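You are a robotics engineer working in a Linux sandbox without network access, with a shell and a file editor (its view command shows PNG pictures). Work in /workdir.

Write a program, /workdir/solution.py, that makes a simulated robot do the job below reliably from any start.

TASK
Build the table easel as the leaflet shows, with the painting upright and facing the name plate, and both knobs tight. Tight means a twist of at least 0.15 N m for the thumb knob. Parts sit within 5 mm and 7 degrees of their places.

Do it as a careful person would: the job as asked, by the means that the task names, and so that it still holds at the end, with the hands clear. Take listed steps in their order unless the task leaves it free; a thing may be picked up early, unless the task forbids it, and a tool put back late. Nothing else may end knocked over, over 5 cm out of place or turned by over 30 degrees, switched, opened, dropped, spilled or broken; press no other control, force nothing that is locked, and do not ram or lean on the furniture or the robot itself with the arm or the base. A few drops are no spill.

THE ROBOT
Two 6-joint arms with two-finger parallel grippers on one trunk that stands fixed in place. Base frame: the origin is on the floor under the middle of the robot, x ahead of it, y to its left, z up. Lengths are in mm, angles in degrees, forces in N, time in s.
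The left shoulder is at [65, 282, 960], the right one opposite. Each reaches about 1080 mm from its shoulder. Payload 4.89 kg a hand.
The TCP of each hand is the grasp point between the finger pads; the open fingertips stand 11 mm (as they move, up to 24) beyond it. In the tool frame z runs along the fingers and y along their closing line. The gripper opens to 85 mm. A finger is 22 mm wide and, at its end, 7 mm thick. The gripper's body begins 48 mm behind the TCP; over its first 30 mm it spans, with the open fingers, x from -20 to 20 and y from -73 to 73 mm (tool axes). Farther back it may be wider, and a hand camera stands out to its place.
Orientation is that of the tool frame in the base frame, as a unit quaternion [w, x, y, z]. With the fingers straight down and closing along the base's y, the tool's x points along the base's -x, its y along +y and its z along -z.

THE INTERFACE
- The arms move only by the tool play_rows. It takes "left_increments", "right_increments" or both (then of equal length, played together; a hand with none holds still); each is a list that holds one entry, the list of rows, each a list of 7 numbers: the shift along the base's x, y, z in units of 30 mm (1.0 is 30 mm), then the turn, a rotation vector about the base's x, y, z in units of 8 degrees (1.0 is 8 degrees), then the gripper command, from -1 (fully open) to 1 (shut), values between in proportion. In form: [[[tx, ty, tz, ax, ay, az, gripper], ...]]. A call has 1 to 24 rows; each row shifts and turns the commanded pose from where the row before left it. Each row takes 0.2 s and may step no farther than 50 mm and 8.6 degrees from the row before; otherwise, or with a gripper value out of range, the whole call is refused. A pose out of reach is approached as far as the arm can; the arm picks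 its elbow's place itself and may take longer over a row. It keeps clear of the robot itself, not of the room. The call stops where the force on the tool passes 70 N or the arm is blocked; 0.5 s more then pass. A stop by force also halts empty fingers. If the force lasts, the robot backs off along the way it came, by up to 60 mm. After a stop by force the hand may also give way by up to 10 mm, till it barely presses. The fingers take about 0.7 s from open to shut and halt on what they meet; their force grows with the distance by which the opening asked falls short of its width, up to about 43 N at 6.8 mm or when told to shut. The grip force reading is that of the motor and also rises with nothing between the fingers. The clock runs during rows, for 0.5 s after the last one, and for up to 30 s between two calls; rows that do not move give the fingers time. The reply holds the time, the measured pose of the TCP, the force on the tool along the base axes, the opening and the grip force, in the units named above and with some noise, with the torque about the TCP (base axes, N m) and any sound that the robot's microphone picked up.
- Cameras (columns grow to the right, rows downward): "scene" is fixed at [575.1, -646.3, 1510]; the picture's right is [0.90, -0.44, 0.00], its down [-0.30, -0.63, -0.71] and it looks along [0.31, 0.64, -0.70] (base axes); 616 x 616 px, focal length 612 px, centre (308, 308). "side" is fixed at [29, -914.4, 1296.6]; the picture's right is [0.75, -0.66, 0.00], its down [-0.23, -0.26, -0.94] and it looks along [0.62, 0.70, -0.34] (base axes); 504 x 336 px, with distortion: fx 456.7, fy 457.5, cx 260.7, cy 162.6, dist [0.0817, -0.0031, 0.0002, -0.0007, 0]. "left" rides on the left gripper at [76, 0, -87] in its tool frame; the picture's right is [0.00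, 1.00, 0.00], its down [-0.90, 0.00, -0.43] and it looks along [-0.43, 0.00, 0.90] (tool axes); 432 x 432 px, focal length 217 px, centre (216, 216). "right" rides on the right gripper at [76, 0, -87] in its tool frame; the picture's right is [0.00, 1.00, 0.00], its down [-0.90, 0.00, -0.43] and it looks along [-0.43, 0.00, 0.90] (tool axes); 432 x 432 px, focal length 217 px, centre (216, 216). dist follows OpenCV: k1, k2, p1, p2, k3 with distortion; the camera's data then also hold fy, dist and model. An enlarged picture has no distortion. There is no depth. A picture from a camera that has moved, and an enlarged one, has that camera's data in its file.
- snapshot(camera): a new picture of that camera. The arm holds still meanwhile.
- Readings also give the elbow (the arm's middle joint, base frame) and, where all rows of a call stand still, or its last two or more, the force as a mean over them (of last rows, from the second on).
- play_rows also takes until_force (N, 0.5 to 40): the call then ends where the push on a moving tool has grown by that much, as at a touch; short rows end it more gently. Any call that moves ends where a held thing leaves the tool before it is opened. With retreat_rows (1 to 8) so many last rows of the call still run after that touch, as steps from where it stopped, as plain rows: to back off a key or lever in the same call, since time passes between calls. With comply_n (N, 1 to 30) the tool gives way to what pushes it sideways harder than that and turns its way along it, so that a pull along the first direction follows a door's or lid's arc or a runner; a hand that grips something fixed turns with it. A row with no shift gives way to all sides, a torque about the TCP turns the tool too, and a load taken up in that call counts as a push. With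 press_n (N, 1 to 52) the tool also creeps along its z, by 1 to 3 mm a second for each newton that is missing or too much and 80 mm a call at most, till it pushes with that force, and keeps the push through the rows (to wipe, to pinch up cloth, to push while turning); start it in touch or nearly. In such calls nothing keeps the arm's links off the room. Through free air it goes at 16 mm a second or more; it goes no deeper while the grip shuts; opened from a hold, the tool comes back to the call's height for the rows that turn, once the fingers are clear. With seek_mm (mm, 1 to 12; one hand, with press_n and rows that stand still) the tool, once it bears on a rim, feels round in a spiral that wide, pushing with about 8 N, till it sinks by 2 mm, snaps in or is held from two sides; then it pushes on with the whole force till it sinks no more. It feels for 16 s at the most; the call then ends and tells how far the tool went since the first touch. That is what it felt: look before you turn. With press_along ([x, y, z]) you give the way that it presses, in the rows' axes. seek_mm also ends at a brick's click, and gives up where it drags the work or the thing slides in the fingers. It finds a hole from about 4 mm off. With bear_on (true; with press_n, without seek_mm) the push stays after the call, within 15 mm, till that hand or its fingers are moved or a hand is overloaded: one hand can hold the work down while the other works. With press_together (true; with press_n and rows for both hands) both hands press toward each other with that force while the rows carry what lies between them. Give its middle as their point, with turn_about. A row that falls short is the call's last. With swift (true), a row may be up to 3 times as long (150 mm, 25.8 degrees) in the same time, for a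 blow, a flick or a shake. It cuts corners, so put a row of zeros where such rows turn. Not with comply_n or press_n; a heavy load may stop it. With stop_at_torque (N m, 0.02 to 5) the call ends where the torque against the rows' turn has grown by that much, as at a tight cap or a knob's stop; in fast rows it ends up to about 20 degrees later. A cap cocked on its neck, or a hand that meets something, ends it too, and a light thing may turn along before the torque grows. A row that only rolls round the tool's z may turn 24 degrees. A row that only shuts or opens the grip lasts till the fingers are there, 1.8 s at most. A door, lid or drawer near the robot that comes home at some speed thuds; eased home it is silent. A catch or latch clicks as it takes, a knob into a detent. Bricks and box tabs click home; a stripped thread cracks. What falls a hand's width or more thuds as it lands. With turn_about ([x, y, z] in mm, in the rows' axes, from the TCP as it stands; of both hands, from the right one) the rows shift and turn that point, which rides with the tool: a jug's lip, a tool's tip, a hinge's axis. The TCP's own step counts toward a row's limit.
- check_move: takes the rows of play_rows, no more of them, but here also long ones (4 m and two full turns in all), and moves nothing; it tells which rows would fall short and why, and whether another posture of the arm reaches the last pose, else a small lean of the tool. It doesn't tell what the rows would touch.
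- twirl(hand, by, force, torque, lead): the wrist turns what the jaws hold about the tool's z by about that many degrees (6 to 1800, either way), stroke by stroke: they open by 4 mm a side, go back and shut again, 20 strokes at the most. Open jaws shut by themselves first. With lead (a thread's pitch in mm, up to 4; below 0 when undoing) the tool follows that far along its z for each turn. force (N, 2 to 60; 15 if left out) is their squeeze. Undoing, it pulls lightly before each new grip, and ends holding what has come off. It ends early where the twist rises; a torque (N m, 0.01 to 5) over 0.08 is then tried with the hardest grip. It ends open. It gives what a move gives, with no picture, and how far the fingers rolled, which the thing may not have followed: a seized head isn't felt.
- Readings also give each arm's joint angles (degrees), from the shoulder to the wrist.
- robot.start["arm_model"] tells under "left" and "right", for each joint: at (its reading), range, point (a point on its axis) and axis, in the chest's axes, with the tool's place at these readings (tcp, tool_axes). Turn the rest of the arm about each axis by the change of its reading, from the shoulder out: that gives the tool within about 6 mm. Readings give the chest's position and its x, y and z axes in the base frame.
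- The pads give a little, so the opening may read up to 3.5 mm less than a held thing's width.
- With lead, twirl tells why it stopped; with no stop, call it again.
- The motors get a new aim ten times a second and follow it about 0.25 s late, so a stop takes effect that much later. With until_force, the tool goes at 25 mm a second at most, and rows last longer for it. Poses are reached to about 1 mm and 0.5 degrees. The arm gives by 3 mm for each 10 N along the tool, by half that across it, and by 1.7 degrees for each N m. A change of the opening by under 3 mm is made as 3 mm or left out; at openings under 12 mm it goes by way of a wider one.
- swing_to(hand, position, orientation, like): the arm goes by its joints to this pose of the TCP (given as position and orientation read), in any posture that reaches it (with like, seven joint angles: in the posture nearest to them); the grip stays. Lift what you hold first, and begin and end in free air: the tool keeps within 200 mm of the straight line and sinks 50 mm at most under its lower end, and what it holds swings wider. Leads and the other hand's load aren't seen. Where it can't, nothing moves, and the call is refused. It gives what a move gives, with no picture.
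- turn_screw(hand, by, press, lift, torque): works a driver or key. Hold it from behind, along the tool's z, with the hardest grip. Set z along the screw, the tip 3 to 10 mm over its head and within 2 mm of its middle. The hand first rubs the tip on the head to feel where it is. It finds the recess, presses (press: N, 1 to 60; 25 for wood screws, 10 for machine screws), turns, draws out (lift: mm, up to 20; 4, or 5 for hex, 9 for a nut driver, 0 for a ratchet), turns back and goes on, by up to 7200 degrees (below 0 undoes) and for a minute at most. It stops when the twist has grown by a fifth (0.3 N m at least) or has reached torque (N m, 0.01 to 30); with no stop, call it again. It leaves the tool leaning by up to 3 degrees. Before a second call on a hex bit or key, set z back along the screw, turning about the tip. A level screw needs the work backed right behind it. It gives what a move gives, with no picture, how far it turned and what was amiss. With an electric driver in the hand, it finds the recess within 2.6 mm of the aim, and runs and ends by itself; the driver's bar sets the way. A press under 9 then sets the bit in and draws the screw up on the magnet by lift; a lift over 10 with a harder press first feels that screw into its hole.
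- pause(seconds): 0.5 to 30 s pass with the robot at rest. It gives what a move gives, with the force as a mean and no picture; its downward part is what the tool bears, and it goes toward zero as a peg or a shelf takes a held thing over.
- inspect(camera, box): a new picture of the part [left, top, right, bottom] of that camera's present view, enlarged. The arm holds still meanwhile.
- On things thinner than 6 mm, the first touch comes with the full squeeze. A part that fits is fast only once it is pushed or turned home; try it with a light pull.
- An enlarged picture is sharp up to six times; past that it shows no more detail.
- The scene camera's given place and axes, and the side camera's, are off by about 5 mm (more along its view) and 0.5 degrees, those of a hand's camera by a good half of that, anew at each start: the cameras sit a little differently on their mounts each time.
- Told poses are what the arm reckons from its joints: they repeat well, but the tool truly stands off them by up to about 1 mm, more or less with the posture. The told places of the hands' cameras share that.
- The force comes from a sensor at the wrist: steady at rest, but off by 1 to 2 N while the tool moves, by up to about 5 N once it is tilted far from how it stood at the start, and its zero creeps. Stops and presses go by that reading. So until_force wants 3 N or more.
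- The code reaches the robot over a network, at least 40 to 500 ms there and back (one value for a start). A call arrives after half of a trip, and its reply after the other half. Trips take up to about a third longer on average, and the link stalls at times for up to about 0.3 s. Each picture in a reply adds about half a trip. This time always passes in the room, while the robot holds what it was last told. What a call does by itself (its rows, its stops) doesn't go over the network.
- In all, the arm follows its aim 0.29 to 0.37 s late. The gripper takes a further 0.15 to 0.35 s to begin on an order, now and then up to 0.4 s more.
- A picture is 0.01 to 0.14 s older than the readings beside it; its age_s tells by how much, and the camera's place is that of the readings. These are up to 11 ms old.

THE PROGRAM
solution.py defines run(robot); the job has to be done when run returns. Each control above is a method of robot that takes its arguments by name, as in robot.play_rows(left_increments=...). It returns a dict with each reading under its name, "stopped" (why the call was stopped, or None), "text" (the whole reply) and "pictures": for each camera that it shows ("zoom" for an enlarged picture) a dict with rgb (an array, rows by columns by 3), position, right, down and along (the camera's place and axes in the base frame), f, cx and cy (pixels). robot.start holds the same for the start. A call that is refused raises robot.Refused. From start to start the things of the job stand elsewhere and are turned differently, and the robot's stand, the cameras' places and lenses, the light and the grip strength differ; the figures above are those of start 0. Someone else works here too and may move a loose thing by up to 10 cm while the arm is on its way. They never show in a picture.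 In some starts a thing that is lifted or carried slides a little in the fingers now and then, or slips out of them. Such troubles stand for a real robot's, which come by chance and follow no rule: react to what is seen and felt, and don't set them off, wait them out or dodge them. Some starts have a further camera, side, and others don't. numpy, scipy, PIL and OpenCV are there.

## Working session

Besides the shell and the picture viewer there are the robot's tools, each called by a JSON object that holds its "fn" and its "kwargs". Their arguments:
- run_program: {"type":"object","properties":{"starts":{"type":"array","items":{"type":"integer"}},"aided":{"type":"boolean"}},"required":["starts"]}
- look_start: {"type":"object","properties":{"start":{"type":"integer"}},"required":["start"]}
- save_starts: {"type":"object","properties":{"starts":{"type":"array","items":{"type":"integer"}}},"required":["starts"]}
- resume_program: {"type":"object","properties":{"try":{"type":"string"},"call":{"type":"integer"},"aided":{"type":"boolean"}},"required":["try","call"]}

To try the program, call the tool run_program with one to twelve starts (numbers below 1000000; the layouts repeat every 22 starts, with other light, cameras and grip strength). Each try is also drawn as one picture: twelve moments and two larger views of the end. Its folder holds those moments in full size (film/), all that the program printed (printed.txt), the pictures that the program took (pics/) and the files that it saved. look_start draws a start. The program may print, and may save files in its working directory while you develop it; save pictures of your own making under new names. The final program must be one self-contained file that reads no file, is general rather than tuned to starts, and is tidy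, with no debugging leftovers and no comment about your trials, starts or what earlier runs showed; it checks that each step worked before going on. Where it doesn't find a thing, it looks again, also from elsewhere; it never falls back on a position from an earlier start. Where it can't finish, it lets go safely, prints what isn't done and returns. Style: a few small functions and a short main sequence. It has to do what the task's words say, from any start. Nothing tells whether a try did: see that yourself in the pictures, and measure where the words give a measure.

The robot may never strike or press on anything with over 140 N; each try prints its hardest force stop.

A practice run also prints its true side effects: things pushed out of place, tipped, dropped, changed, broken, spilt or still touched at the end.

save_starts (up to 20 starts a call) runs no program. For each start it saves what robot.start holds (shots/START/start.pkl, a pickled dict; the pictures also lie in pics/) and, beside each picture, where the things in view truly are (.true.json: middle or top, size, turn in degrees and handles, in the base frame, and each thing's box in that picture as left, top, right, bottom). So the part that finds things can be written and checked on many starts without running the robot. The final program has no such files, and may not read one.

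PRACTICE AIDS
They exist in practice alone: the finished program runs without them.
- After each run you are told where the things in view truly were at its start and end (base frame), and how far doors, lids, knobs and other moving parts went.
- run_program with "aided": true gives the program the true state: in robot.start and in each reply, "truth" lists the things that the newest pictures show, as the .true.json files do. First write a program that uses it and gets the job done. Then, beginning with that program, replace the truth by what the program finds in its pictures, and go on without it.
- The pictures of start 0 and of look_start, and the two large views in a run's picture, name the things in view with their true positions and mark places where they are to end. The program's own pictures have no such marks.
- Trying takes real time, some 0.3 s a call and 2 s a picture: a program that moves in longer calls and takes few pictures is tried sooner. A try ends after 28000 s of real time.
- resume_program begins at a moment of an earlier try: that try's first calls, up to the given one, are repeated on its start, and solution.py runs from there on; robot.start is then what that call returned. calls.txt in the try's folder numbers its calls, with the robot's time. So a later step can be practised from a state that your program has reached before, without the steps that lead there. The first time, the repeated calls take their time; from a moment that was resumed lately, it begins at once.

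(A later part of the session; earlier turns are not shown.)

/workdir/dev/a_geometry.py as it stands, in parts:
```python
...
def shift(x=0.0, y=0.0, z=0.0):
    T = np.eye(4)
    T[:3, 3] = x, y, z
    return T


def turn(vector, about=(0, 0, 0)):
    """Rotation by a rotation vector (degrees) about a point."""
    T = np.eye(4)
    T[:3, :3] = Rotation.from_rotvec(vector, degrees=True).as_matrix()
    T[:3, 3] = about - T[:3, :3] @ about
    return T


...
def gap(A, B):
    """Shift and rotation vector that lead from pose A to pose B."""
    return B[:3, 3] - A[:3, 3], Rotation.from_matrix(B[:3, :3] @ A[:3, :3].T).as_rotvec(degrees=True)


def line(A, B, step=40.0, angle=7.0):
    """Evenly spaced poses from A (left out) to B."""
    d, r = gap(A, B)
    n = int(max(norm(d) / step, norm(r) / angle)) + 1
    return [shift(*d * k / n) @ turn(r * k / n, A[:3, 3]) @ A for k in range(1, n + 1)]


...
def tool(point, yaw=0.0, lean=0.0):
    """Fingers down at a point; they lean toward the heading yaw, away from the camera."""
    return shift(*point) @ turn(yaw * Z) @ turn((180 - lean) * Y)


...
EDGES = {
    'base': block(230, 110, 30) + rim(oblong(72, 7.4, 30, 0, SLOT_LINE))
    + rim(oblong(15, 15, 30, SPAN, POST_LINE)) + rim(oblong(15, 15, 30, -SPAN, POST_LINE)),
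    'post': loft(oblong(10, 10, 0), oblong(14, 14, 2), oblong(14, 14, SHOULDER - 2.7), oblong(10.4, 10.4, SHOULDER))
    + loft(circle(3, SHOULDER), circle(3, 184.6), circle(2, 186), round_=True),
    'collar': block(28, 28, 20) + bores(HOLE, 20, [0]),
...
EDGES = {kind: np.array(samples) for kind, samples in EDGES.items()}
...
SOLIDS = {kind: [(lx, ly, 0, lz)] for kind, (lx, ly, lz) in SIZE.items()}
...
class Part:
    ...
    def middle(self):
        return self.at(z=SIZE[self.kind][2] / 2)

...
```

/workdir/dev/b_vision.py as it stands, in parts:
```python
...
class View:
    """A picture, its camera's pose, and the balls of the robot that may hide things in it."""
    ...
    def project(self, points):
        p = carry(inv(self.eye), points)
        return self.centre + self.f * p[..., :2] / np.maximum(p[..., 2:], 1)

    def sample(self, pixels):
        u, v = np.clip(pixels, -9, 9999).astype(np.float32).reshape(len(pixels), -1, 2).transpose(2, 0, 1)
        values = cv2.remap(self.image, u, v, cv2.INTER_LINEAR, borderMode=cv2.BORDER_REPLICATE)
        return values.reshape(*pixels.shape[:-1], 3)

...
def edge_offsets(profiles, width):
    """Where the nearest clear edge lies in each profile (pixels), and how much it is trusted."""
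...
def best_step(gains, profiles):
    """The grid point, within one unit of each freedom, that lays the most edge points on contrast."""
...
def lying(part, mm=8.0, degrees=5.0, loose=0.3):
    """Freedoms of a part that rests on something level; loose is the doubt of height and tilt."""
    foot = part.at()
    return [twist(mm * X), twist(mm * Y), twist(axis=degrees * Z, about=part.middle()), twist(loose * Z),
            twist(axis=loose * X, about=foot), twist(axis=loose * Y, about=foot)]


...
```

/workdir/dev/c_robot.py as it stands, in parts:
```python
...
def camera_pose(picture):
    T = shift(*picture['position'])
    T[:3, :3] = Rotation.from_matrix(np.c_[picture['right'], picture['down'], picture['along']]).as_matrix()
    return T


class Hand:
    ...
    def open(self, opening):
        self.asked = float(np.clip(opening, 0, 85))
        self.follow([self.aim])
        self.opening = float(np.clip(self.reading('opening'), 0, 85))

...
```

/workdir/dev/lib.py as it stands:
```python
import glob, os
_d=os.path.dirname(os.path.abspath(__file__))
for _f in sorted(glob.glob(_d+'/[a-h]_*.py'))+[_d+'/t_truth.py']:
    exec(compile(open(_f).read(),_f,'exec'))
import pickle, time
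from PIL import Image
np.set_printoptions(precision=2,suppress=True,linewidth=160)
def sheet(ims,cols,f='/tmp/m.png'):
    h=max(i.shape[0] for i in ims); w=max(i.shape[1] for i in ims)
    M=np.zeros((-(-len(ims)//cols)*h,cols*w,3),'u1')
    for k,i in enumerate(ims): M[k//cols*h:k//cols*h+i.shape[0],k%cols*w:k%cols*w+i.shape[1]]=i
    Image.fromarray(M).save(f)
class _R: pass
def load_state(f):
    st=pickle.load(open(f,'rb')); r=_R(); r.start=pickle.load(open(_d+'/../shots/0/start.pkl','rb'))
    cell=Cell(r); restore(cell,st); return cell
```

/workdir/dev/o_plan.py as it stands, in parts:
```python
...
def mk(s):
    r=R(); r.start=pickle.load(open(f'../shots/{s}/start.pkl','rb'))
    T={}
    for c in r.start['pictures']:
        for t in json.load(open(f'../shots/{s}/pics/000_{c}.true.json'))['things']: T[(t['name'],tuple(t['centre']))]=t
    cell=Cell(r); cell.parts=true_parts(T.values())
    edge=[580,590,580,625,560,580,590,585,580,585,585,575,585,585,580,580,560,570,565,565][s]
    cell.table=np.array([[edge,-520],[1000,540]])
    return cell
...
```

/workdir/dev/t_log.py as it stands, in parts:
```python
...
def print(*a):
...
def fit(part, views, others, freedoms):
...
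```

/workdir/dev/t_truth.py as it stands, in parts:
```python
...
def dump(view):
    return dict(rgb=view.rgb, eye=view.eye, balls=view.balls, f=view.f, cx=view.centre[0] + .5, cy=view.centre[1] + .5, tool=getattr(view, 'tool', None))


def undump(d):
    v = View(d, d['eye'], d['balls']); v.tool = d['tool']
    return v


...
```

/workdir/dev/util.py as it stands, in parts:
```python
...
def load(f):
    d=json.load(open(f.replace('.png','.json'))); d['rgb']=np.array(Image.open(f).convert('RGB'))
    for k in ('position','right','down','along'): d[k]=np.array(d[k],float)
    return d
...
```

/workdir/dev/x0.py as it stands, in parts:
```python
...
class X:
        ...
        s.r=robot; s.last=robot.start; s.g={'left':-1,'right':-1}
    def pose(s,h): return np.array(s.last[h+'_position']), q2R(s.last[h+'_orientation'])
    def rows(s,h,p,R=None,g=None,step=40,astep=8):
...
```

View /tmp/m.png

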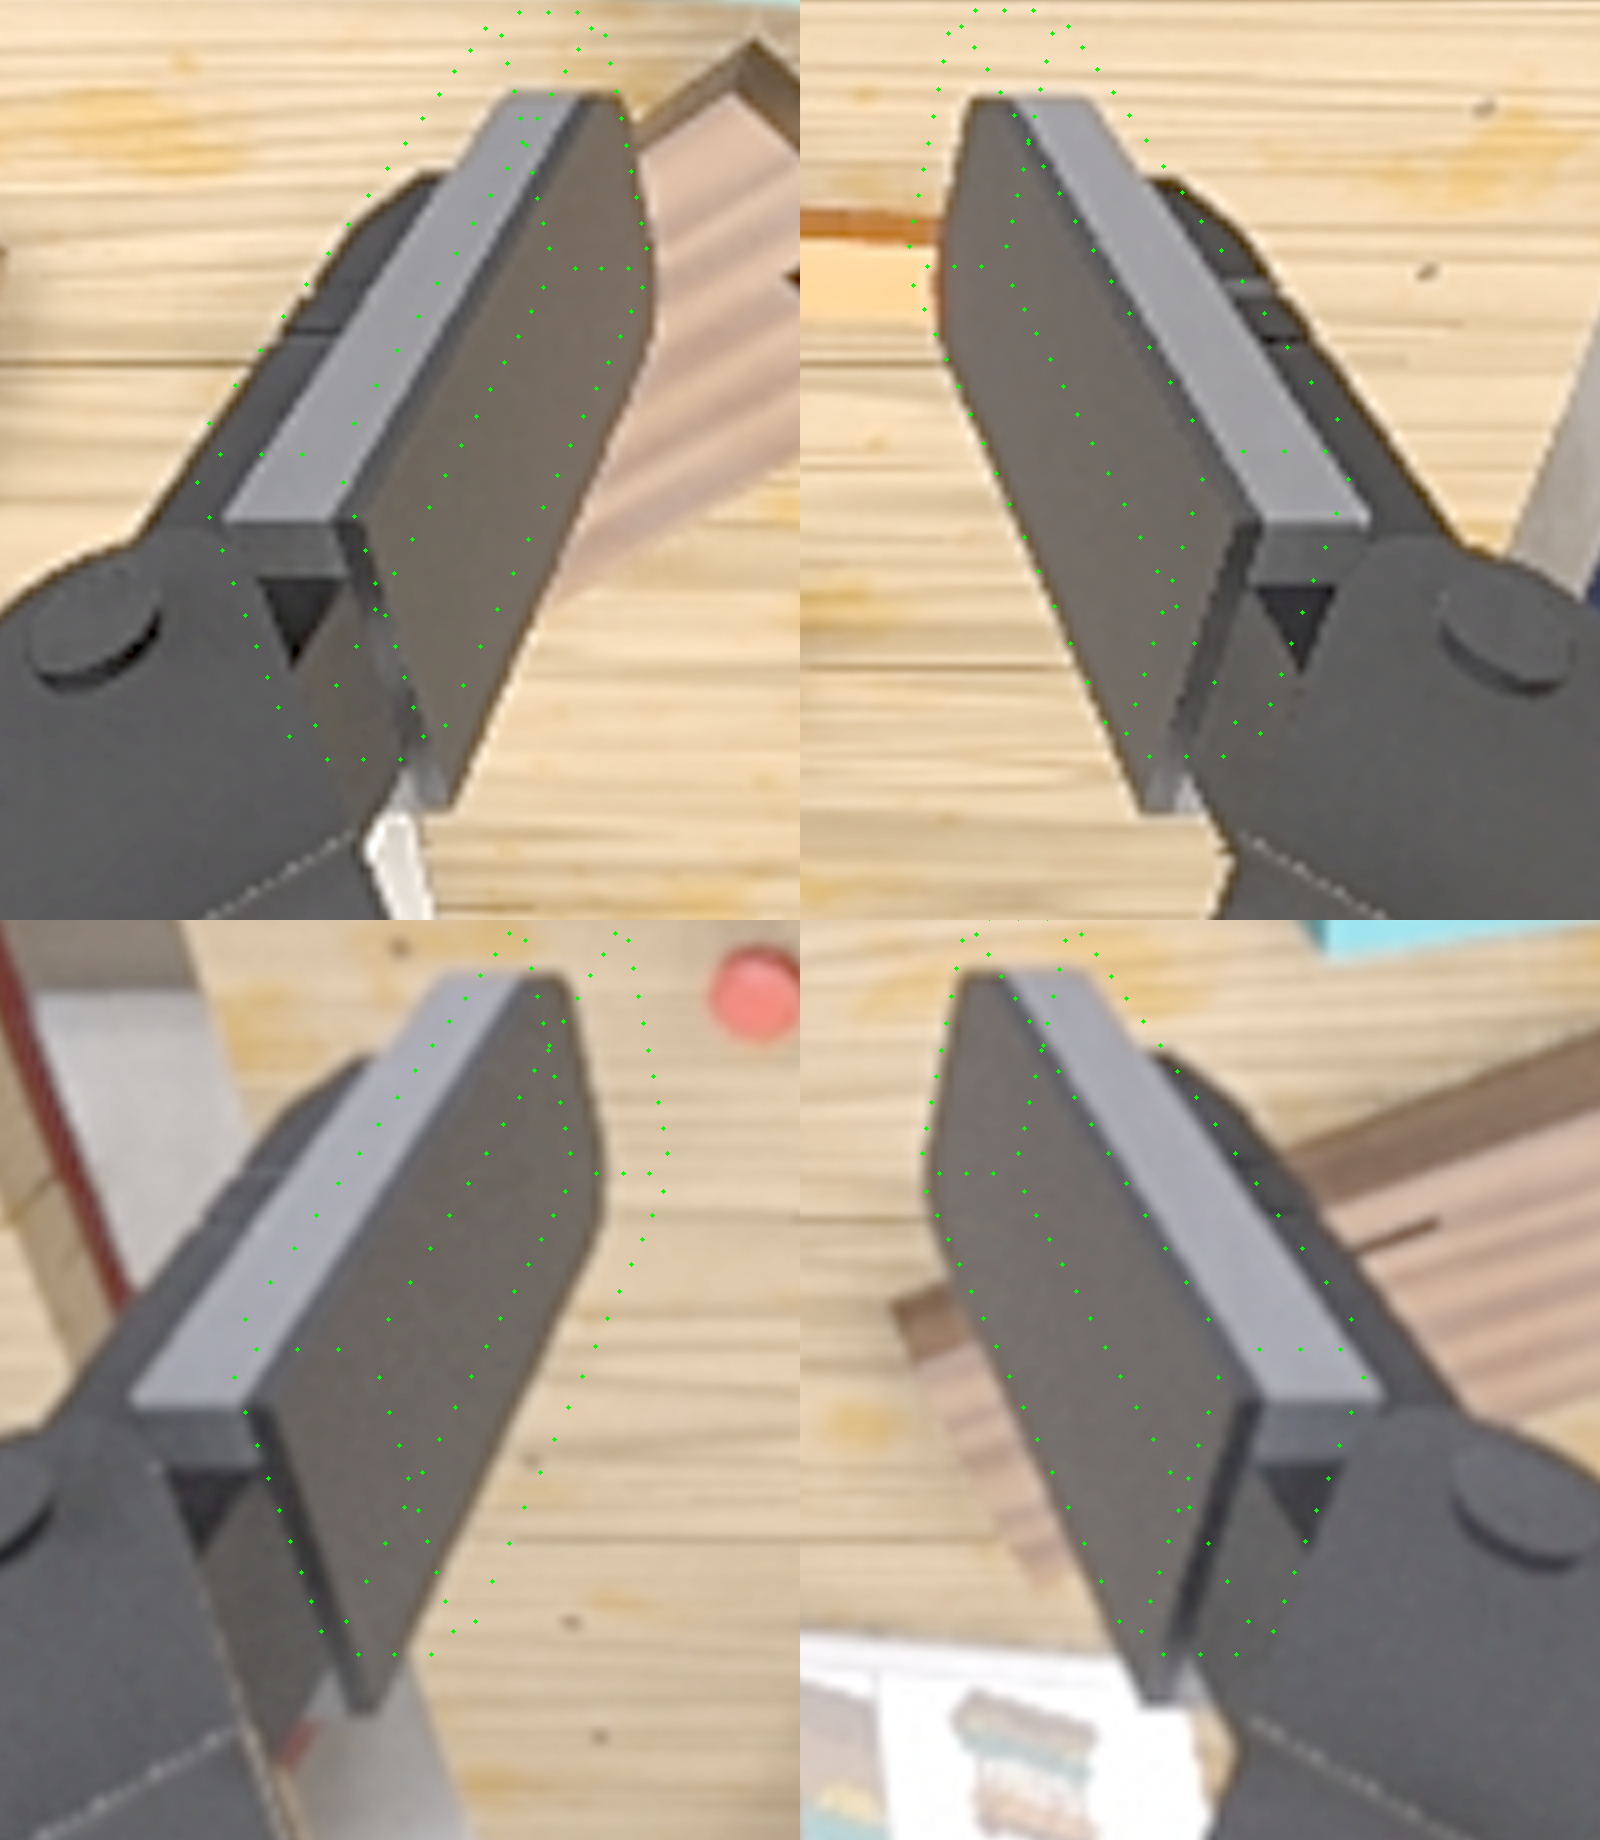

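```bash
cd /workdir/dev && cat > o_fing.py <<'EOF'
from lib import *
st=pickle.load(open(f'../shots/2/start.pkl','rb')); pic=st['pictures']['left']
S=7
im=cv2.resize(pic['rgb'],None,fx=S,fy=S,interpolation=cv2.INTER_CUBIC)
im=(255*(im/255.)**0.55).astype('u1')
for k in range(0,432,10):
    cv2.line(im,(k*S+S//2,0),(k*S+S//2,432*S),(0,255,255) if k%50 else (255,0,0),1); cv2.line(im,(0,k*S+S//2),(432*S,k*S+S//2),(0,255,255) if k%50 else (255,0,0),1)
sheet([im[250*S:,:250*S]],1)
EOF
python o_fing.py
```

```text
(no output)
```

View /tmp/m.png

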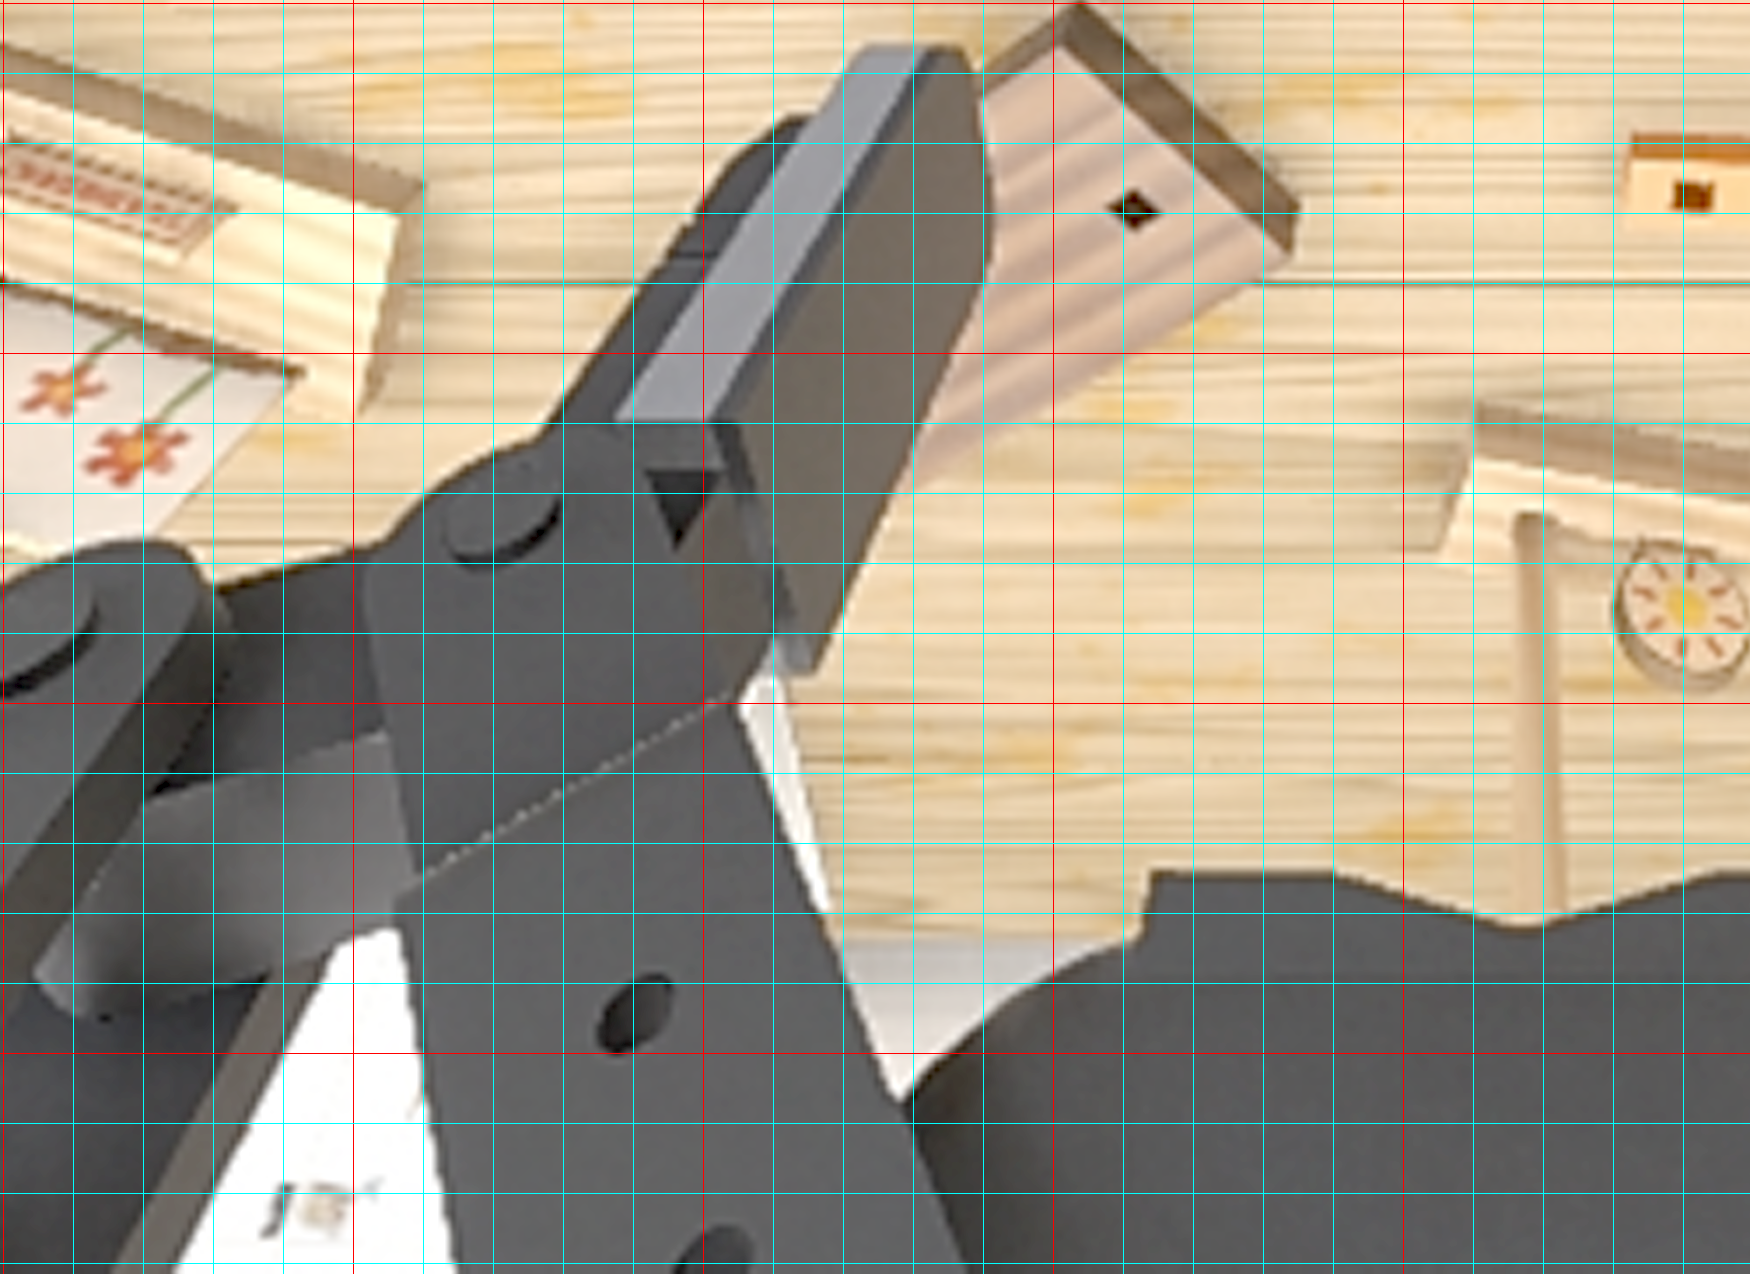

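```bash
cd /workdir/dev && cat > o_fing.py <<'EOF'
from lib import *
from scipy.optimize import least_squares
NOM=np.array([[0,-0.9,-0.43,75.8],[1,0,0,0],[0,-0.43,0.9,-87],[0,0,0,1.]])
pics=[];mounts=[]
for s in range(20):
  st=pickle.load(open(f'../shots/{s}/start.pkl','rb'))
  for h in ('left','right'):
    pic=st['pictures'][h]
    T=shift(*st[h+'_position']); T[:3,:3]=Rotation.from_quat(np.roll(st[h+'_orientation'],-1)).as_matrix()
    pics.append(pic); mounts.append(inv(T)@camera_pose(pic))
mounts=np.array(mounts)
NOM[:3,:3]=Rotation.from_matrix(mounts[:,:3,:3]).mean().as_matrix(); NOM[:3,3]=mounts[:,:3,3].mean(0)
print('mount mean',NOM[:3,3],np.degrees(np.arcsin(NOM[0,2])),'std',mounts[:,:3,3].std(0),np.std([gap(NOM,m)[1] for m in mounts],axis=0), set(p['f'] for p in pics))
E=[((630,400),(850,65),11,.01),((720,400),(917,65),11,.01),((630,420),(705,420),11,.01),((875,44),(945,44),9.5,.5),((822,650),(975,310),-11,.01),
   ((972,80),(989,180),None,.01),((746,725),(890,1083),19.5,.3),((1165,872),(1325,872),18,8),((1350,878),(1495,921),18,8),((404,945),(453,1260),19.5,.3),((228,585),(370,547),13,8),((183,1260),(328,965),-10,20)]
def px(p): return np.array([p[0]/7-.5,250+p[1]/7-.5])
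ref=shift(1.6,1,-.2)@mounts[4]; vr=View(pics[4],ref,np.zeros((0,4)))
def back(p,k,val):
    ray=ref[:3,:3]@np.r_[(p-vr.centre)/vr.f,1]; return ref[:3,3]+ray*(val-ref[k,3])/ray[k]
def geometry(g):
    out=[]
    for (a,b,x,sx),(da,db,dx) in zip(E,g.reshape(-1,3)):
        a,b=px(a),px(b); n=(b-a)[::-1]*(1,-1)/norm(b-a)
        k,val=(0,x+dx) if x is not None else (1,out[4][1][1]+dx)
        out.append([back(a+da*n,k,val),back(b+db*n,k,val)])
    return np.array(out)
def samples(G):
    G=np.r_[G,G*(1,-1,1)]
    t=np.linspace(0,1,8)[None,:,None]
    d=G[:,1]-G[:,0]; d/=norm(d,axis=1,keepdims=True)
    return (G[:,:1]*(1-t)+G[:,1:]*t).reshape(-1,3), np.repeat(d,8,0)
def cam(c): return shift(*c[:3])@turn(c[3:],NOM[:3,3])@NOM
g=np.zeros(3*len(E)); C=np.zeros((40,6))
views=[View(p,NOM,np.zeros((0,4))) for p in pics]
def install(G):
    P,D=samples(G); EDGES['fingers']=np.c_[P,D,np.tile([1,0,0,1,0,0,0],(len(P),1))]; SOLIDS['fingers']=[]
def measure(v,P,D,reach):
    pix=v.project(P); al=v.project(P+.1*D)-pix; al/=norm(al,axis=1,keepdims=True); ac=al[:,::-1]*(1,-1)
    grid=pix[:,None,None]+np.arange(-reach-3,reach+4)[:,None,None]*ac[:,None,None]+np.arange(-2,3)[:,None]*al[:,None,None]
    prof=norm(gaussian_filter1d(v.sample(grid).mean(2),1.0,axis=1,order=1),axis=2)[:,3:-3]
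    return pix,ac,prof
P,D=samples(geometry(g))
for i,v in enumerate(views):
    for sc in (6,1.5):
        v.eye=cam(C[i]); pix,ac,prof=measure(v,P,D,50)
        gains=[]
        for e in np.eye(6)[:3]:
            v.eye=cam(C[i]+.01*e); gains.append(((v.project(P)-pix)*ac).sum(1)*100*sc)
        C[i,:3]+=sc*best_step(np.array(gains).T,prof)
print(C[:,:3].mean(0),C[:,:3].std(0))
gs=np.array([[9,9,e[3]] for e in E]).ravel(); cs=np.array([2.2]*3+[.25]*3)
for width in (4,3,2,2,1.5,1.5,1.5):
    P,D=samples(geometry(g)); dP=[(samples(geometry(g+.01*e))[0]-P)*100 for e in np.eye(len(g))]
    n=len(g)+240; N=np.diag(np.r_[gs,np.tile(cs,40)]**-2.); b=-N@np.r_[g,C.ravel()]; res=[]
    for i,v in enumerate(views):
        v.eye=cam(C[i]); pix,ac,prof=measure(v,P,D,9); off,tr=edge_offsets(prof,width)
        tr=tr*(pix[:,1]<428)
        J=np.zeros((len(P),n))
        for k,d in enumerate(dP): J[:,k]=((v.project(P+.01*d)-pix)*ac).sum(1)*100
        for k,e in enumerate(np.eye(6)):
            v.eye=cam(C[i]+.01*e); J[:,len(g)+6*i+k]=((v.project(P)-pix)*ac).sum(1)*100
        W=J.T*tr/.3**2; N+=W@J; b+=W@off; res.append(np.where(tr>.3,off,np.nan))
    s=np.linalg.solve(N,b); g+=s[:len(g)]; C+=s[len(g):].reshape(-1,6); res=np.array(res)
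    print(width,'rms',np.nanstd(res),'found',np.isfinite(res).mean())
print('per edge rms',np.nanstd(res.reshape(40,2,-1,8),axis=(0,1,3)),'found',np.isfinite(res.reshape(40,2,-1,8)).mean((0,1,3)))
print('cams mean',C.mean(0),'std',C.std(0)); print(geometry(g).reshape(-1,6))
print('corr told',[np.corrcoef(C[:,k],mounts[:,k,3])[0,1] for k in range(3)])
for s in (0,1,2,3,4,12):
  for k in (0,1): print(s,k,*gap(mounts[2*s+k],cam(C[2*s+k])))
pickle.dump((geometry(g),[cam(c) for c in C],mounts),open('/tmp/fing.pkl','wb'))
EOF
python o_fing.py; python o_calib.py 2>&1 | grep mount
```

```text
mount mean [ 76.4   -0.07 -87.09] -25.491489294411522 std [0.66 0.59 0.42] [0.05 0.05 0.05] {216.8}
[-3.64  0.34  1.3 ] [1.5  1.28 2.42]
4 rms 1.0894975860932399 found 0.782421875
3 rms 0.6118785912577245 found 0.87578125
2 rms 0.37699454385280223 found 0.8510416666666667
2 rms 0.3323781207569134 found 0.85703125
1.5 rms 0.2666807442198428 found 0.8260416666666667
1.5 rms 0.25780569995137614 found 0.8234375
1.5 rms 0.2531751598706105 found 0.82421875
per edge rms [0.23 0.15 0.21 0.27 0.21 0.19 0.24 0.4  0.31 0.25 0.26 0.26] found [0.92 0.9  0.84 0.85 0.8  0.83 0.85 0.78 0.81 0.71 0.79 0.81]
cams mean [-0.2   0.36  0.02 -0.05 -0.02  0.02] std [1.68 1.5  2.84 0.28 0.57 0.21]
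[[ 11.   -48.84 -26.05  11.   -48.65   4.13]
 [ 11.   -43.56 -26.38  11.   -43.63   3.85]
 [ 11.   -45.92 -27.68  11.   -42.03 -27.36]
 [  7.46 -48.06  11.23   7.46 -42.38  10.62]
 [-11.   -42.38 -26.02 -11.   -42.44   1.81]
 [  3.15 -42.44   9.95  -6.8  -42.44   9.9 ]
 [ 17.99 -29.17 -50.13  17.99 -19.34 -61.5 ]
 [ 13.17 -12.   -51.13  13.17  -5.66 -51.48]
 [ 11.56  -4.61 -51.12  11.56   1.24 -52.48]
 [ 18.56 -37.63 -57.68  18.56 -30.72 -65.78]
 [  8.15 -63.63 -34.81   8.15 -58.08 -32.48]
 [ -9.26 -58.15 -54.81  -9.26 -59.59 -43.63]]
corr told [np.float64(-0.11402694942824602), np.float64(-0.017180105164767256), np.float64(-0.11805581082634678)]
0 0 [ 2.69 -1.73 -3.17] [-0.16  0.45  0.07]
0 1 [-1.51  0.25  2.5 ] [0.03 0.22 0.16]
1 0 [-2.24  2.97 -0.6 ] [-0.15  0.39 -0.18]
1 1 [ 0.24 -0.16  1.06] [-0.6  -0.99  0.24]
2 0 [ 2.01 -1.12  0.22] [ 0.16  0.37 -0.14]
2 1 [ 2.56  2.65 -0.73] [-0.07  0.53 -0.18]
3 0 [-0.21  0.34 -0.59] [-0.1   0.24  0.31]
3 1 [-3.17  1.11  0.41] [-0.13 -0.07  0.22]
4 0 [-1.27 -0.14 -0.28] [-0.26  0.38  0.19]
4 1 [ 2.09  0.47 -3.57] [-0.03  0.36  0.11]
12 0 [ 0.49 -0.11  1.11] [0.09 0.39 0.06]
12 1 [-3.24  3.04  0.34] [ 0.68 -0.85  0.38]
0 left 6 mount [ 76.53   0.23 -86.75] err [ 4.17 -1.95 -3.1 ] [-0.32  0.39  0.01] base [-0.72 -0.07  0.24] [-0.16 -0.06 -0.27] 0.8
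0 right 1 mount [ 75.4    0.23 -87.3 ] err [-0.17  0.02 -0.27] [-0.03  0.37  0.02] base [-1.87 -0.75 -0.01] [-0.   -0.04 -0.19] 0.1
3 left 8 mount [ 76.1  -0.3 -86.9] err [-0.02  0.41 -1.17] [-0.02  0.2   0.24] base [-0.38 -0.58 -0.12] [0.06 0.28 0.1 ] 1.0
3 right 6 mount [ 77.68   0.19 -87.34] err [-2.5   0.76 -0.98] [-0.19  0.08  0.07] base [-1.19 -0.78 -0.17] [ 0.02  0.21 -0.03] 0.7
4 left 3 mount [ 76.6    0.75 -86.7 ] err [-1.69 -0.06 -1.48] [-0.29  0.61  0.19] base [-0.49 -0.25  0.  ] [-0.12  0.09 -0.6 ] 0.4
4 right 1 mount [ 75.2  -0.6 -87.3] err [-0.84 -0.01 -2.06] [-0.09  0.27  0.04] base [ 4.55  0.96 -0.06] [-0.01 -0.04 -0.34] 0.1
12 left 8 mount [ 75.77  -0.07 -86.55] err [-0.19 -0.19  0.81] [0.07 0.28 0.22] base [-0.26  0.16 -0.4 ] [ 0.09  0.19 -0.49] 1.0
12 right 3 mount [ 77.47  -0.4  -87.35] err [-6.77  0.25 -0.29] [0.03 0.39 0.2 ] base [-0.82 -0.47  0.03] [ 0.09  0.08 -0.65] 0.3
```

```bash
cd /workdir/dev && python - <<'EOF'
s=open('o_fing.py').read()
a=s.index("P,D=samples(geometry(g))\nfor i,v"); b=s.index("print('per edge")
new='''gs=np.array([[9,9,e[3]] for e in E]).ravel(); cs=np.array([2.2]*3+[.25]*3)
NE=len(E)
def coarse(use):
    P,D=samples(geometry(g)); m=np.tile(np.repeat(np.isin(np.arange(NE),use),8),2); P,D=P[m],D[m]
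    for i,v in enumerate(views):
        C[i]=0
        for sc in (7,1.5):
            v.eye=cam(C[i]); pix,ac,prof=measure(v,P,D,70)
            gains=[]
            for e in np.eye(6)[:3]:
                v.eye=cam(C[i]+.01*e); gains.append(((v.project(P)-pix)*ac).sum(1)*100*sc)
            C[i,:3]+=sc*best_step(np.array(gains).T,prof)
    print('coarse',C[:,:3].mean(0),C[:,:3].std(0))
def bundle(use,widths):
  global g,C,res
  m=np.tile(np.repeat(np.isin(np.arange(NE),use),8),2)
  for width in widths:
    P,D=samples(geometry(g)); dP=[(samples(geometry(g+.01*e))[0]-P)*100 for e in np.eye(len(g))]
    n=len(g)+240; N=np.diag(np.r_[gs,np.tile(cs,40)]**-2.); b=-N@np.r_[g,C.ravel()]; res=[]
    for i,v in enumerate(views):
        v.eye=cam(C[i]); pix,ac,prof=measure(v,P,D,19); off,tr=edge_offsets(prof,width)
        tr=tr*(pix[:,1]<428)*m
        J=np.zeros((len(P),n))
        for k,d in enumerate(dP): J[:,k]=((v.project(P+.01*d)-pix)*ac).sum(1)*100
        for k,e in enumerate(np.eye(6)):
            v.eye=cam(C[i]+.01*e); J[:,len(g)+6*i+k]=((v.project(P)-pix)*ac).sum(1)*100
        W=J.T*tr/(.3*width)**2; N+=W@J; b+=W@off; res.append(np.where(tr>.3,off,np.nan))
    s=np.linalg.solve(N,b); g+=s[:len(g)]; C+=s[len(g):].reshape(-1,6); res=np.array(res)
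    print(width,'rms %.2f'%np.nanstd(res),'found %.2f'%np.isfinite(res[:,m]).mean(),C.mean(0),C.std(0))
pad=range(6)
coarse(pad); bundle(pad,(3,2,2)); coarse(pad); bundle(pad,(3,2,2,1.5))
bundle(range(NE),(12,10,8,6,4,3,2,2,1.5,1.5))
print(np.isfinite(res).mean(1))
'''
open('o_fing.py','w').write(s[:a]+new+s[b:])
EOF
python o_fing.py
```

```text
mount mean [ 76.4   -0.07 -87.09] -25.491489294411522 std [0.66 0.59 0.42] [0.05 0.05 0.05] {216.8}
coarse [-4.77  0.43  3.02] [1.73 1.38 2.75]
3 rms 0.79 found 0.77 [-0.47  0.39 -0.01 -0.01  0.   -0.03] [1.94 1.39 2.93 0.08 0.3  0.09]
2 rms 0.44 found 0.79 [-0.54  0.39 -0.02 -0.01  0.   -0.03] [1.99 1.38 2.97 0.11 0.41 0.12]
2 rms 0.38 found 0.81 [-0.57  0.38 -0.02 -0.01  0.01 -0.04] [2.01 1.38 2.99 0.11 0.48 0.14]
coarse [-0.72  0.47  0.29] [2.19 1.34 3.05]
3 rms 0.74 found 0.91 [-0.32  0.47 -0.02 -0.01 -0.   -0.02] [2.11 1.23 3.08 0.11 0.14 0.11]
2 rms 0.26 found 0.96 [-0.28  0.49 -0.02 -0.02 -0.   -0.01] [2.09 1.27 3.09 0.12 0.15 0.13]
2 rms 0.22 found 0.97 [-0.28  0.49 -0.02 -0.02 -0.   -0.  ] [2.09 1.27 3.09 0.13 0.15 0.13]
1.5 rms 0.18 found 0.96 [-0.25  0.49 -0.02 -0.02 -0.   -0.  ] [2.09 1.29 3.1  0.13 0.17 0.14]
12 rms 2.74 found 0.70 [-0.4   0.43  0.05 -0.02 -0.01 -0.03] [1.94 1.16 2.77 0.07 0.06 0.09]
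10 rms 1.26 found 0.96 [-0.42  0.41  0.06 -0.03 -0.01 -0.04] [1.97 1.14 2.8  0.09 0.08 0.13]
8 rms 0.85 found 0.96 [-0.41  0.41  0.06 -0.03 -0.01 -0.04] [1.98 1.14 2.82 0.1  0.1  0.14]
6 rms 0.73 found 0.97 [-0.39  0.42  0.06 -0.03 -0.01 -0.03] [1.98 1.15 2.85 0.11 0.12 0.15]
4 rms 0.64 found 0.96 [-0.32  0.44  0.06 -0.03 -0.01 -0.02] [1.98 1.16 2.89 0.11 0.15 0.16]
3 rms 0.51 found 0.92 [-0.25  0.45  0.06 -0.03 -0.01 -0.02] [1.99 1.17 2.92 0.12 0.17 0.16]
2 rms 0.36 found 0.86 [-0.1   0.45  0.05 -0.03 -0.02 -0.02] [2.   1.19 2.96 0.12 0.18 0.17]
2 rms 0.35 found 0.86 [-0.1   0.45  0.05 -0.03 -0.02 -0.02] [2.   1.2  2.97 0.12 0.18 0.17]
1.5 rms 0.27 found 0.82 [ 0.05  0.46  0.05 -0.03 -0.02 -0.01] [2.02 1.21 3.01 0.12 0.19 0.17]
1.5 rms 0.27 found 0.84 [ 0.07  0.46  0.05 -0.03 -0.02 -0.01] [2.02 1.22 3.02 0.12 0.19 0.17]
[0.88 0.84 0.89 0.83 0.84 0.84 0.86 0.88 0.85 0.88 0.86 0.83 0.87 0.86 0.83 0.82 0.86 0.83 0.88 0.8  0.86 0.86 0.83 0.81 0.8  0.86 0.73 0.88 0.89 0.73 0.88
 0.87 0.86 0.76 0.88 0.76 0.87 0.84 0.82 0.86]
per edge rms [0.42 0.09 0.48 0.24 0.21 0.15 0.24 0.32 0.3  0.23 0.26 0.24] found [0.38 1.   0.6  0.9  0.99 0.97 0.93 0.88 0.87 0.84 0.83 0.93]
cams mean [ 0.07  0.46  0.05 -0.03 -0.02 -0.01] std [2.02 1.22 3.02 0.12 0.19 0.17]
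[[ 11.   -53.32 -23.49  11.   -50.55   5.57]
 [ 11.   -44.16 -26.05  11.   -44.17   4.24]
 [ 11.   -44.84 -29.74  11.   -43.99 -23.25]
 [  9.92 -46.45   8.17   9.92 -40.97   7.61]
 [-11.   -42.84 -25.85 -11.   -42.84   2.01]
 [  2.82 -42.84  10.31  -7.12 -42.84  10.2 ]
 [ 18.56 -29.11 -50.59  18.56 -19.39 -61.83]
 [ 12.38 -12.2  -50.53  12.38  -5.77 -50.86]
 [ 12.38  -4.51 -51.49  12.38   1.28 -52.82]
 [ 18.87 -37.93 -57.91  18.87 -31.08 -65.95]
 [  8.77 -63.47 -34.85   8.77 -58.   -32.48]
 [ -9.71 -59.18 -54.44  -9.71 -60.62 -43.17]]
corr told [np.float64(-0.2579841959884871), np.float64(-0.15142837973364143), np.float64(-0.11868206988263495)]
0 0 [ 3.96 -1.72 -3.21] [-0.16  0.09  0.08]
0 1 [-0.38  0.26  2.37] [ 0.05 -0.03  0.15]
1 0 [-1.14  3.   -0.79] [-0.15  0.17 -0.17]
1 1 [-2.83  1.76  2.  ] [-0.27 -0.14 -0.03]
2 0 [ 3.23 -1.12  0.17] [ 0.17  0.04 -0.14]
2 1 [ 3.83  2.68 -0.78] [-0.06  0.19 -0.17]
3 0 [ 0.94  0.34 -0.76] [-0.1   0.    0.31]
3 1 [-2.08  1.14  0.17] [-0.1  -0.24  0.22]
4 0 [-0.13 -0.13 -0.42] [-0.27  0.12  0.19]
4 1 [ 3.3   0.46 -3.77] [-0.03  0.12  0.1 ]
12 0 [ 1.78 -0.05  1.02] [0.1  0.07 0.09]
12 1 [-5.12 -0.24  1.04] [-0.08 -0.19 -0.1 ]
```

```bash
cd /workdir/dev && python - <<'EOF'
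s=open('o_fing.py').read()
s=s.replace("off,tr=edge_offsets(prof,width)\n","off,tr=edge_offsets(prof,width); o2,t2=edge_offsets(prof,min(width,1.5)); pm=np.tile(np.repeat(np.arange(NE)<6,8),2)&(len(use)>6); off=np.where(pm,o2,off); tr=np.where(pm,t2*(width/1.5)**2,tr)\n")
s=s.replace("(12,10,8,6,4,3,2,2,1.5,1.5)","(10,8,6,4,3,2,2,1.5,1.5,1.5,1.5,1.5,1.5)")
s=s.replace("((875,44),(945,44),9.5,.5)","((875,44),(945,44),8.5,.2)")
open('o_fing.py','w').write(s)
EOF
python o_fing.py | tail -36
cat > o_lens.py <<'EOF'
from lib import *
import sys
G,cams,mounts=pickle.load(open('/tmp/fing.pkl','rb'))
for run,s in (('014_start1',1),('014_start2',2)):
    F=pickle.load(open(f'../runs/{run}/fits.pkl','rb')); st=pickle.load(open(f'../runs/{run}/state_site.pkl','rb'))
    old=[h['lens'] for h in st['hands']]
    for mode in ('old',0,.15,.3):
        errs={0:[],1:[]}
        for f in F:
            if f['kind'] in('plate','crest','knob') or f['caller']=='check_hold' or not f['truth']: continue
            V=[undump(v) for v in f['views']]; L=inv(V[0].tool)@V[0].eye; k=int(norm(L-old[1])<norm(L-old[0]))
            if mode!='old':
                for v in V: v.eye=v.tool@turn(mode*Y,(0,0,-20))@cams[2*s+k]
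            t=f['truth']; p=Part(f['kind'],f['after'].copy()); p.T[2,3]=t['foot_top_z'][0]; O=[Part(*o) for o in f['others']]
            q=fit(p,V,O,lying(p,3,2,1.5)); e=p.middle()-t['centre']; R=V[0].tool[:3,:3]
            a=np.cross(R[:,1],-Z); a/=norm(a)
            errs[k].append(np.r_[e,e@a,e@R[:,1],q])
        for k in (0,1): print(run,mode,k,len(errs[k]),'mean',np.mean(errs[k],0),'std',np.std(errs[k],0))
EOF
python o_lens.py
```

```text
2 rms 0.27 found 0.94 [ 0.08  0.46  0.05 -0.03 -0.02 -0.01] [2.02 1.23 3.06 0.12 0.19 0.17]
1.5 rms 0.24 found 0.92 [ 0.11  0.46  0.04 -0.03 -0.03 -0.01] [2.02 1.23 3.06 0.12 0.19 0.17]
1.5 rms 0.23 found 0.92 [ 0.12  0.46  0.04 -0.03 -0.03 -0.01] [2.02 1.23 3.06 0.12 0.19 0.17]
1.5 rms 0.23 found 0.91 [ 0.12  0.46  0.04 -0.03 -0.03 -0.01] [2.02 1.24 3.06 0.13 0.19 0.17]
1.5 rms 0.22 found 0.91 [ 0.12  0.46  0.04 -0.03 -0.03 -0.01] [2.02 1.24 3.06 0.13 0.19 0.17]
1.5 rms 0.22 found 0.91 [ 0.12  0.46  0.04 -0.03 -0.03 -0.01] [2.02 1.24 3.06 0.13 0.19 0.17]
1.5 rms 0.22 found 0.91 [ 0.12  0.46  0.04 -0.03 -0.03 -0.01] [2.02 1.24 3.06 0.13 0.19 0.17]
[0.94 0.9  0.95 0.91 0.92 0.93 0.93 0.96 0.92 0.95 0.93 0.9  0.95 0.95 0.9  0.88 0.92 0.91 0.94 0.86 0.92 0.95 0.9  0.86 0.84 0.93 0.79 0.94 0.95 0.8  0.94
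 0.96 0.94 0.83 0.96 0.83 0.95 0.89 0.89 0.94]
per edge rms [0.19 0.11 0.24 0.24 0.18 0.14 0.23 0.3  0.29 0.25 0.24 0.2 ] found [1.   1.   0.86 0.89 0.99 0.97 0.93 0.87 0.85 0.82 0.82 0.93]
cams mean [ 0.12  0.46  0.04 -0.03 -0.03 -0.01] std [2.02 1.24 3.06 0.13 0.19 0.17]
[[ 11.   -49.54 -25.65  11.   -49.28   4.61]
 [ 11.   -44.19 -26.03  11.   -44.2    4.26]
 [ 11.   -46.15 -27.23  11.   -42.22 -26.95]
 [  8.58 -47.43  10.11   8.58 -41.86   9.61]
 [-11.   -42.86 -25.84 -11.   -42.86   2.02]
 [  2.79 -42.86  10.35  -7.14 -42.86  10.23]
 [ 18.14 -29.32 -50.34  18.14 -19.54 -61.66]
 [ 11.46 -12.4  -50.    11.46  -5.88 -50.3 ]
 [ 11.49  -4.59 -50.98  11.49   1.27 -52.36]
 [ 18.51 -38.2  -57.73  18.51 -31.31 -65.82]
 [  7.57 -64.66 -33.9    7.57 -59.04 -31.53]
 [-10.03 -59.43 -54.31 -10.03 -60.88 -43.  ]]
corr told [np.float64(-0.2554188358389398), np.float64(-0.15066133932599507), np.float64(-0.12009945225917742)]
0 0 [ 4.06 -1.76 -3.33] [-0.17  0.13  0.07]
0 1 [-0.32  0.26  2.38] [ 0.04 -0.04  0.16]
1 0 [-1.1   3.05 -0.83] [-0.13  0.18 -0.17]
1 1 [-2.76  1.81  2.02] [-0.24 -0.16 -0.03]
2 0 [ 3.3  -1.13  0.14] [ 0.16  0.06 -0.14]
2 1 [ 3.9   2.7  -0.83] [-0.05  0.21 -0.17]
3 0 [ 1.01  0.34 -0.77] [-0.1  -0.01  0.31]
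3 1 [-2.01  1.14  0.2 ] [-0.12 -0.29  0.23]
4 0 [-0.12 -0.11 -0.52] [-0.26  0.18  0.2 ]
4 1 [ 3.33  0.46 -3.83] [-0.03  0.12  0.11]
12 0 [ 1.73 -0.03  1.04] [0.11 0.1  0.09]
12 1 [-5.11 -0.24  1.05] [-0.08 -0.23 -0.09]
014_start1 old 0 32 mean [ 0.26 -0.88  0.22 -0.77 -0.45  0.9 ] std [0.45 0.55 0.66 0.63 0.4  0.06]
014_start1 old 1 4 mean [ 0.24  0.8   0.48 -0.09  0.62  0.92] std [1.12 0.72 0.28 0.61 1.31 0.07]
014_start1 0 0 32 mean [ 0.21 -0.5   0.13 -0.38 -0.1   0.9 ] std [0.45 0.42 0.66 0.61 0.37 0.06]
014_start1 0 1 4 mean [ 0.62  0.44  0.58 -0.83  0.42  0.92] std [1.06 1.09 0.22 0.49 1.33 0.07]
014_start1 0.15 0 32 mean [-0.02 -0.34  0.1  -0.01 -0.11  0.9 ] std [0.5  0.41 0.71 0.62 0.37 0.06]
014_start1 0.15 1 4 mean [ 0.48  0.54  0.53 -0.58  0.41  0.92] std [1.11 0.93 0.22 0.56 1.34 0.09]
014_start1 0.3 0 32 mean [-0.22 -0.19  0.13  0.32 -0.1   0.9 ] std [0.6  0.5  0.75 0.66 0.37 0.06]
014_start1 0.3 1 4 mean [ 0.36  0.61  0.45 -0.32  0.41  0.92] std [1.14 0.79 0.23 0.6  1.35 0.09]
014_start2 old 0 29 mean [ 1.51  1.18  0.59 -0.48  1.42  0.9 ] std [0.61 0.32 0.63 0.98 0.96 0.06]
014_start2 old 1 5 mean [ 0.91 -1.26  1.53 -0.02 -0.98  0.89] std [1.54 1.14 1.19 1.26 1.88 0.09]
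014_start2 0 0 29 mean [0.64 0.64 0.37 0.31 0.16 0.9 ] std [0.65 0.81 0.67 0.95 0.94 0.06]
014_start2 0 1 5 mean [-0.44 -0.56  0.63  0.42  0.8   0.9 ] std [0.6  1.   0.61 0.76 0.68 0.09]
014_start2 0.15 0 29 mean [0.46 0.74 0.34 0.64 0.17 0.9 ] std [0.64 1.01 0.72 0.93 0.95 0.06]
014_start2 0.15 1 5 mean [-0.33 -0.82  0.52  0.59  0.75  0.9 ] std [0.76 1.07 0.54 1.01 0.74 0.09]
014_start2 0.3 0 29 mean [0.24 0.85 0.36 1.   0.16 0.9 ] std [0.67 1.26 0.78 0.95 0.95 0.05]
014_start2 0.3 1 5 mean [-0.62 -1.12  0.48  1.15  0.81  0.9 ] std [0.38 1.1  0.57 0.74 0.67 0.09]
```

```bash
cd /workdir/dev && sed -i 's/^ref=shift(1.6,1,-.2)@mounts\[4\]/ref=shift(3.3,-1.13,.14)@turn((.16,.06,-.14),mounts[4][:3,3])@mounts[4]/' o_fing.py && python o_fing.py | tail -30 | head -18
```

```text
1.5 rms 0.17 found 0.96 [ 0.36  0.47 -0.01 -0.03 -0.02 -0.01] [2.02 1.25 3.08 0.13 0.19 0.17]
[0.99 0.97 0.99 0.98 0.98 1.   0.98 0.99 0.97 1.   0.99 0.96 0.98 0.99 0.95 0.94 0.98 0.94 1.   0.95 0.95 0.98 0.95 0.94 0.9  0.98 0.89 0.96 1.   0.89 0.99
 1.   0.98 0.86 1.   0.89 0.96 0.94 0.95 0.99]
per edge rms [0.18 0.11 0.13 0.22 0.18 0.13 0.18 0.14 0.11 0.25 0.18 0.21] found [1.   1.   1.   0.91 0.98 0.97 0.93 0.99 1.   0.87 0.99 0.93]
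cams mean [ 0.36  0.47 -0.01 -0.03 -0.02 -0.01] std [2.02 1.25 3.08 0.13 0.19 0.17]
[[ 11.   -49.72 -25.7   11.   -49.47   4.68]
 [ 11.   -44.35 -25.92  11.   -44.37   4.54]
 [ 11.   -48.59 -27.17  11.   -44.59 -26.95]
 [  8.56 -50.05  10.61   8.56 -44.48  10.24]
 [-11.   -42.97 -25.48 -11.   -42.98   2.59]
 [  4.98 -42.98  10.54  -5.01 -42.98  10.54]
 [ 18.16 -31.   -48.38  18.16 -20.95 -60.14]
 [ 11.37 -14.59 -49.94  11.37  -8.04 -49.95]
 [ 11.43  -6.96 -50.19  11.43  -1.05 -51.78]
 [ 18.39 -39.55 -56.29  18.39 -32.43 -64.64]
 [  7.51 -66.49 -34.24   7.51 -60.69 -32.05]
 [-10.05 -59.61 -54.29 -10.05 -61.07 -42.92]]
corr told [np.float64(-0.2579837934358533), np.float64(-0.15029905394338447), np.float64(-0.12161252730442883)]
```

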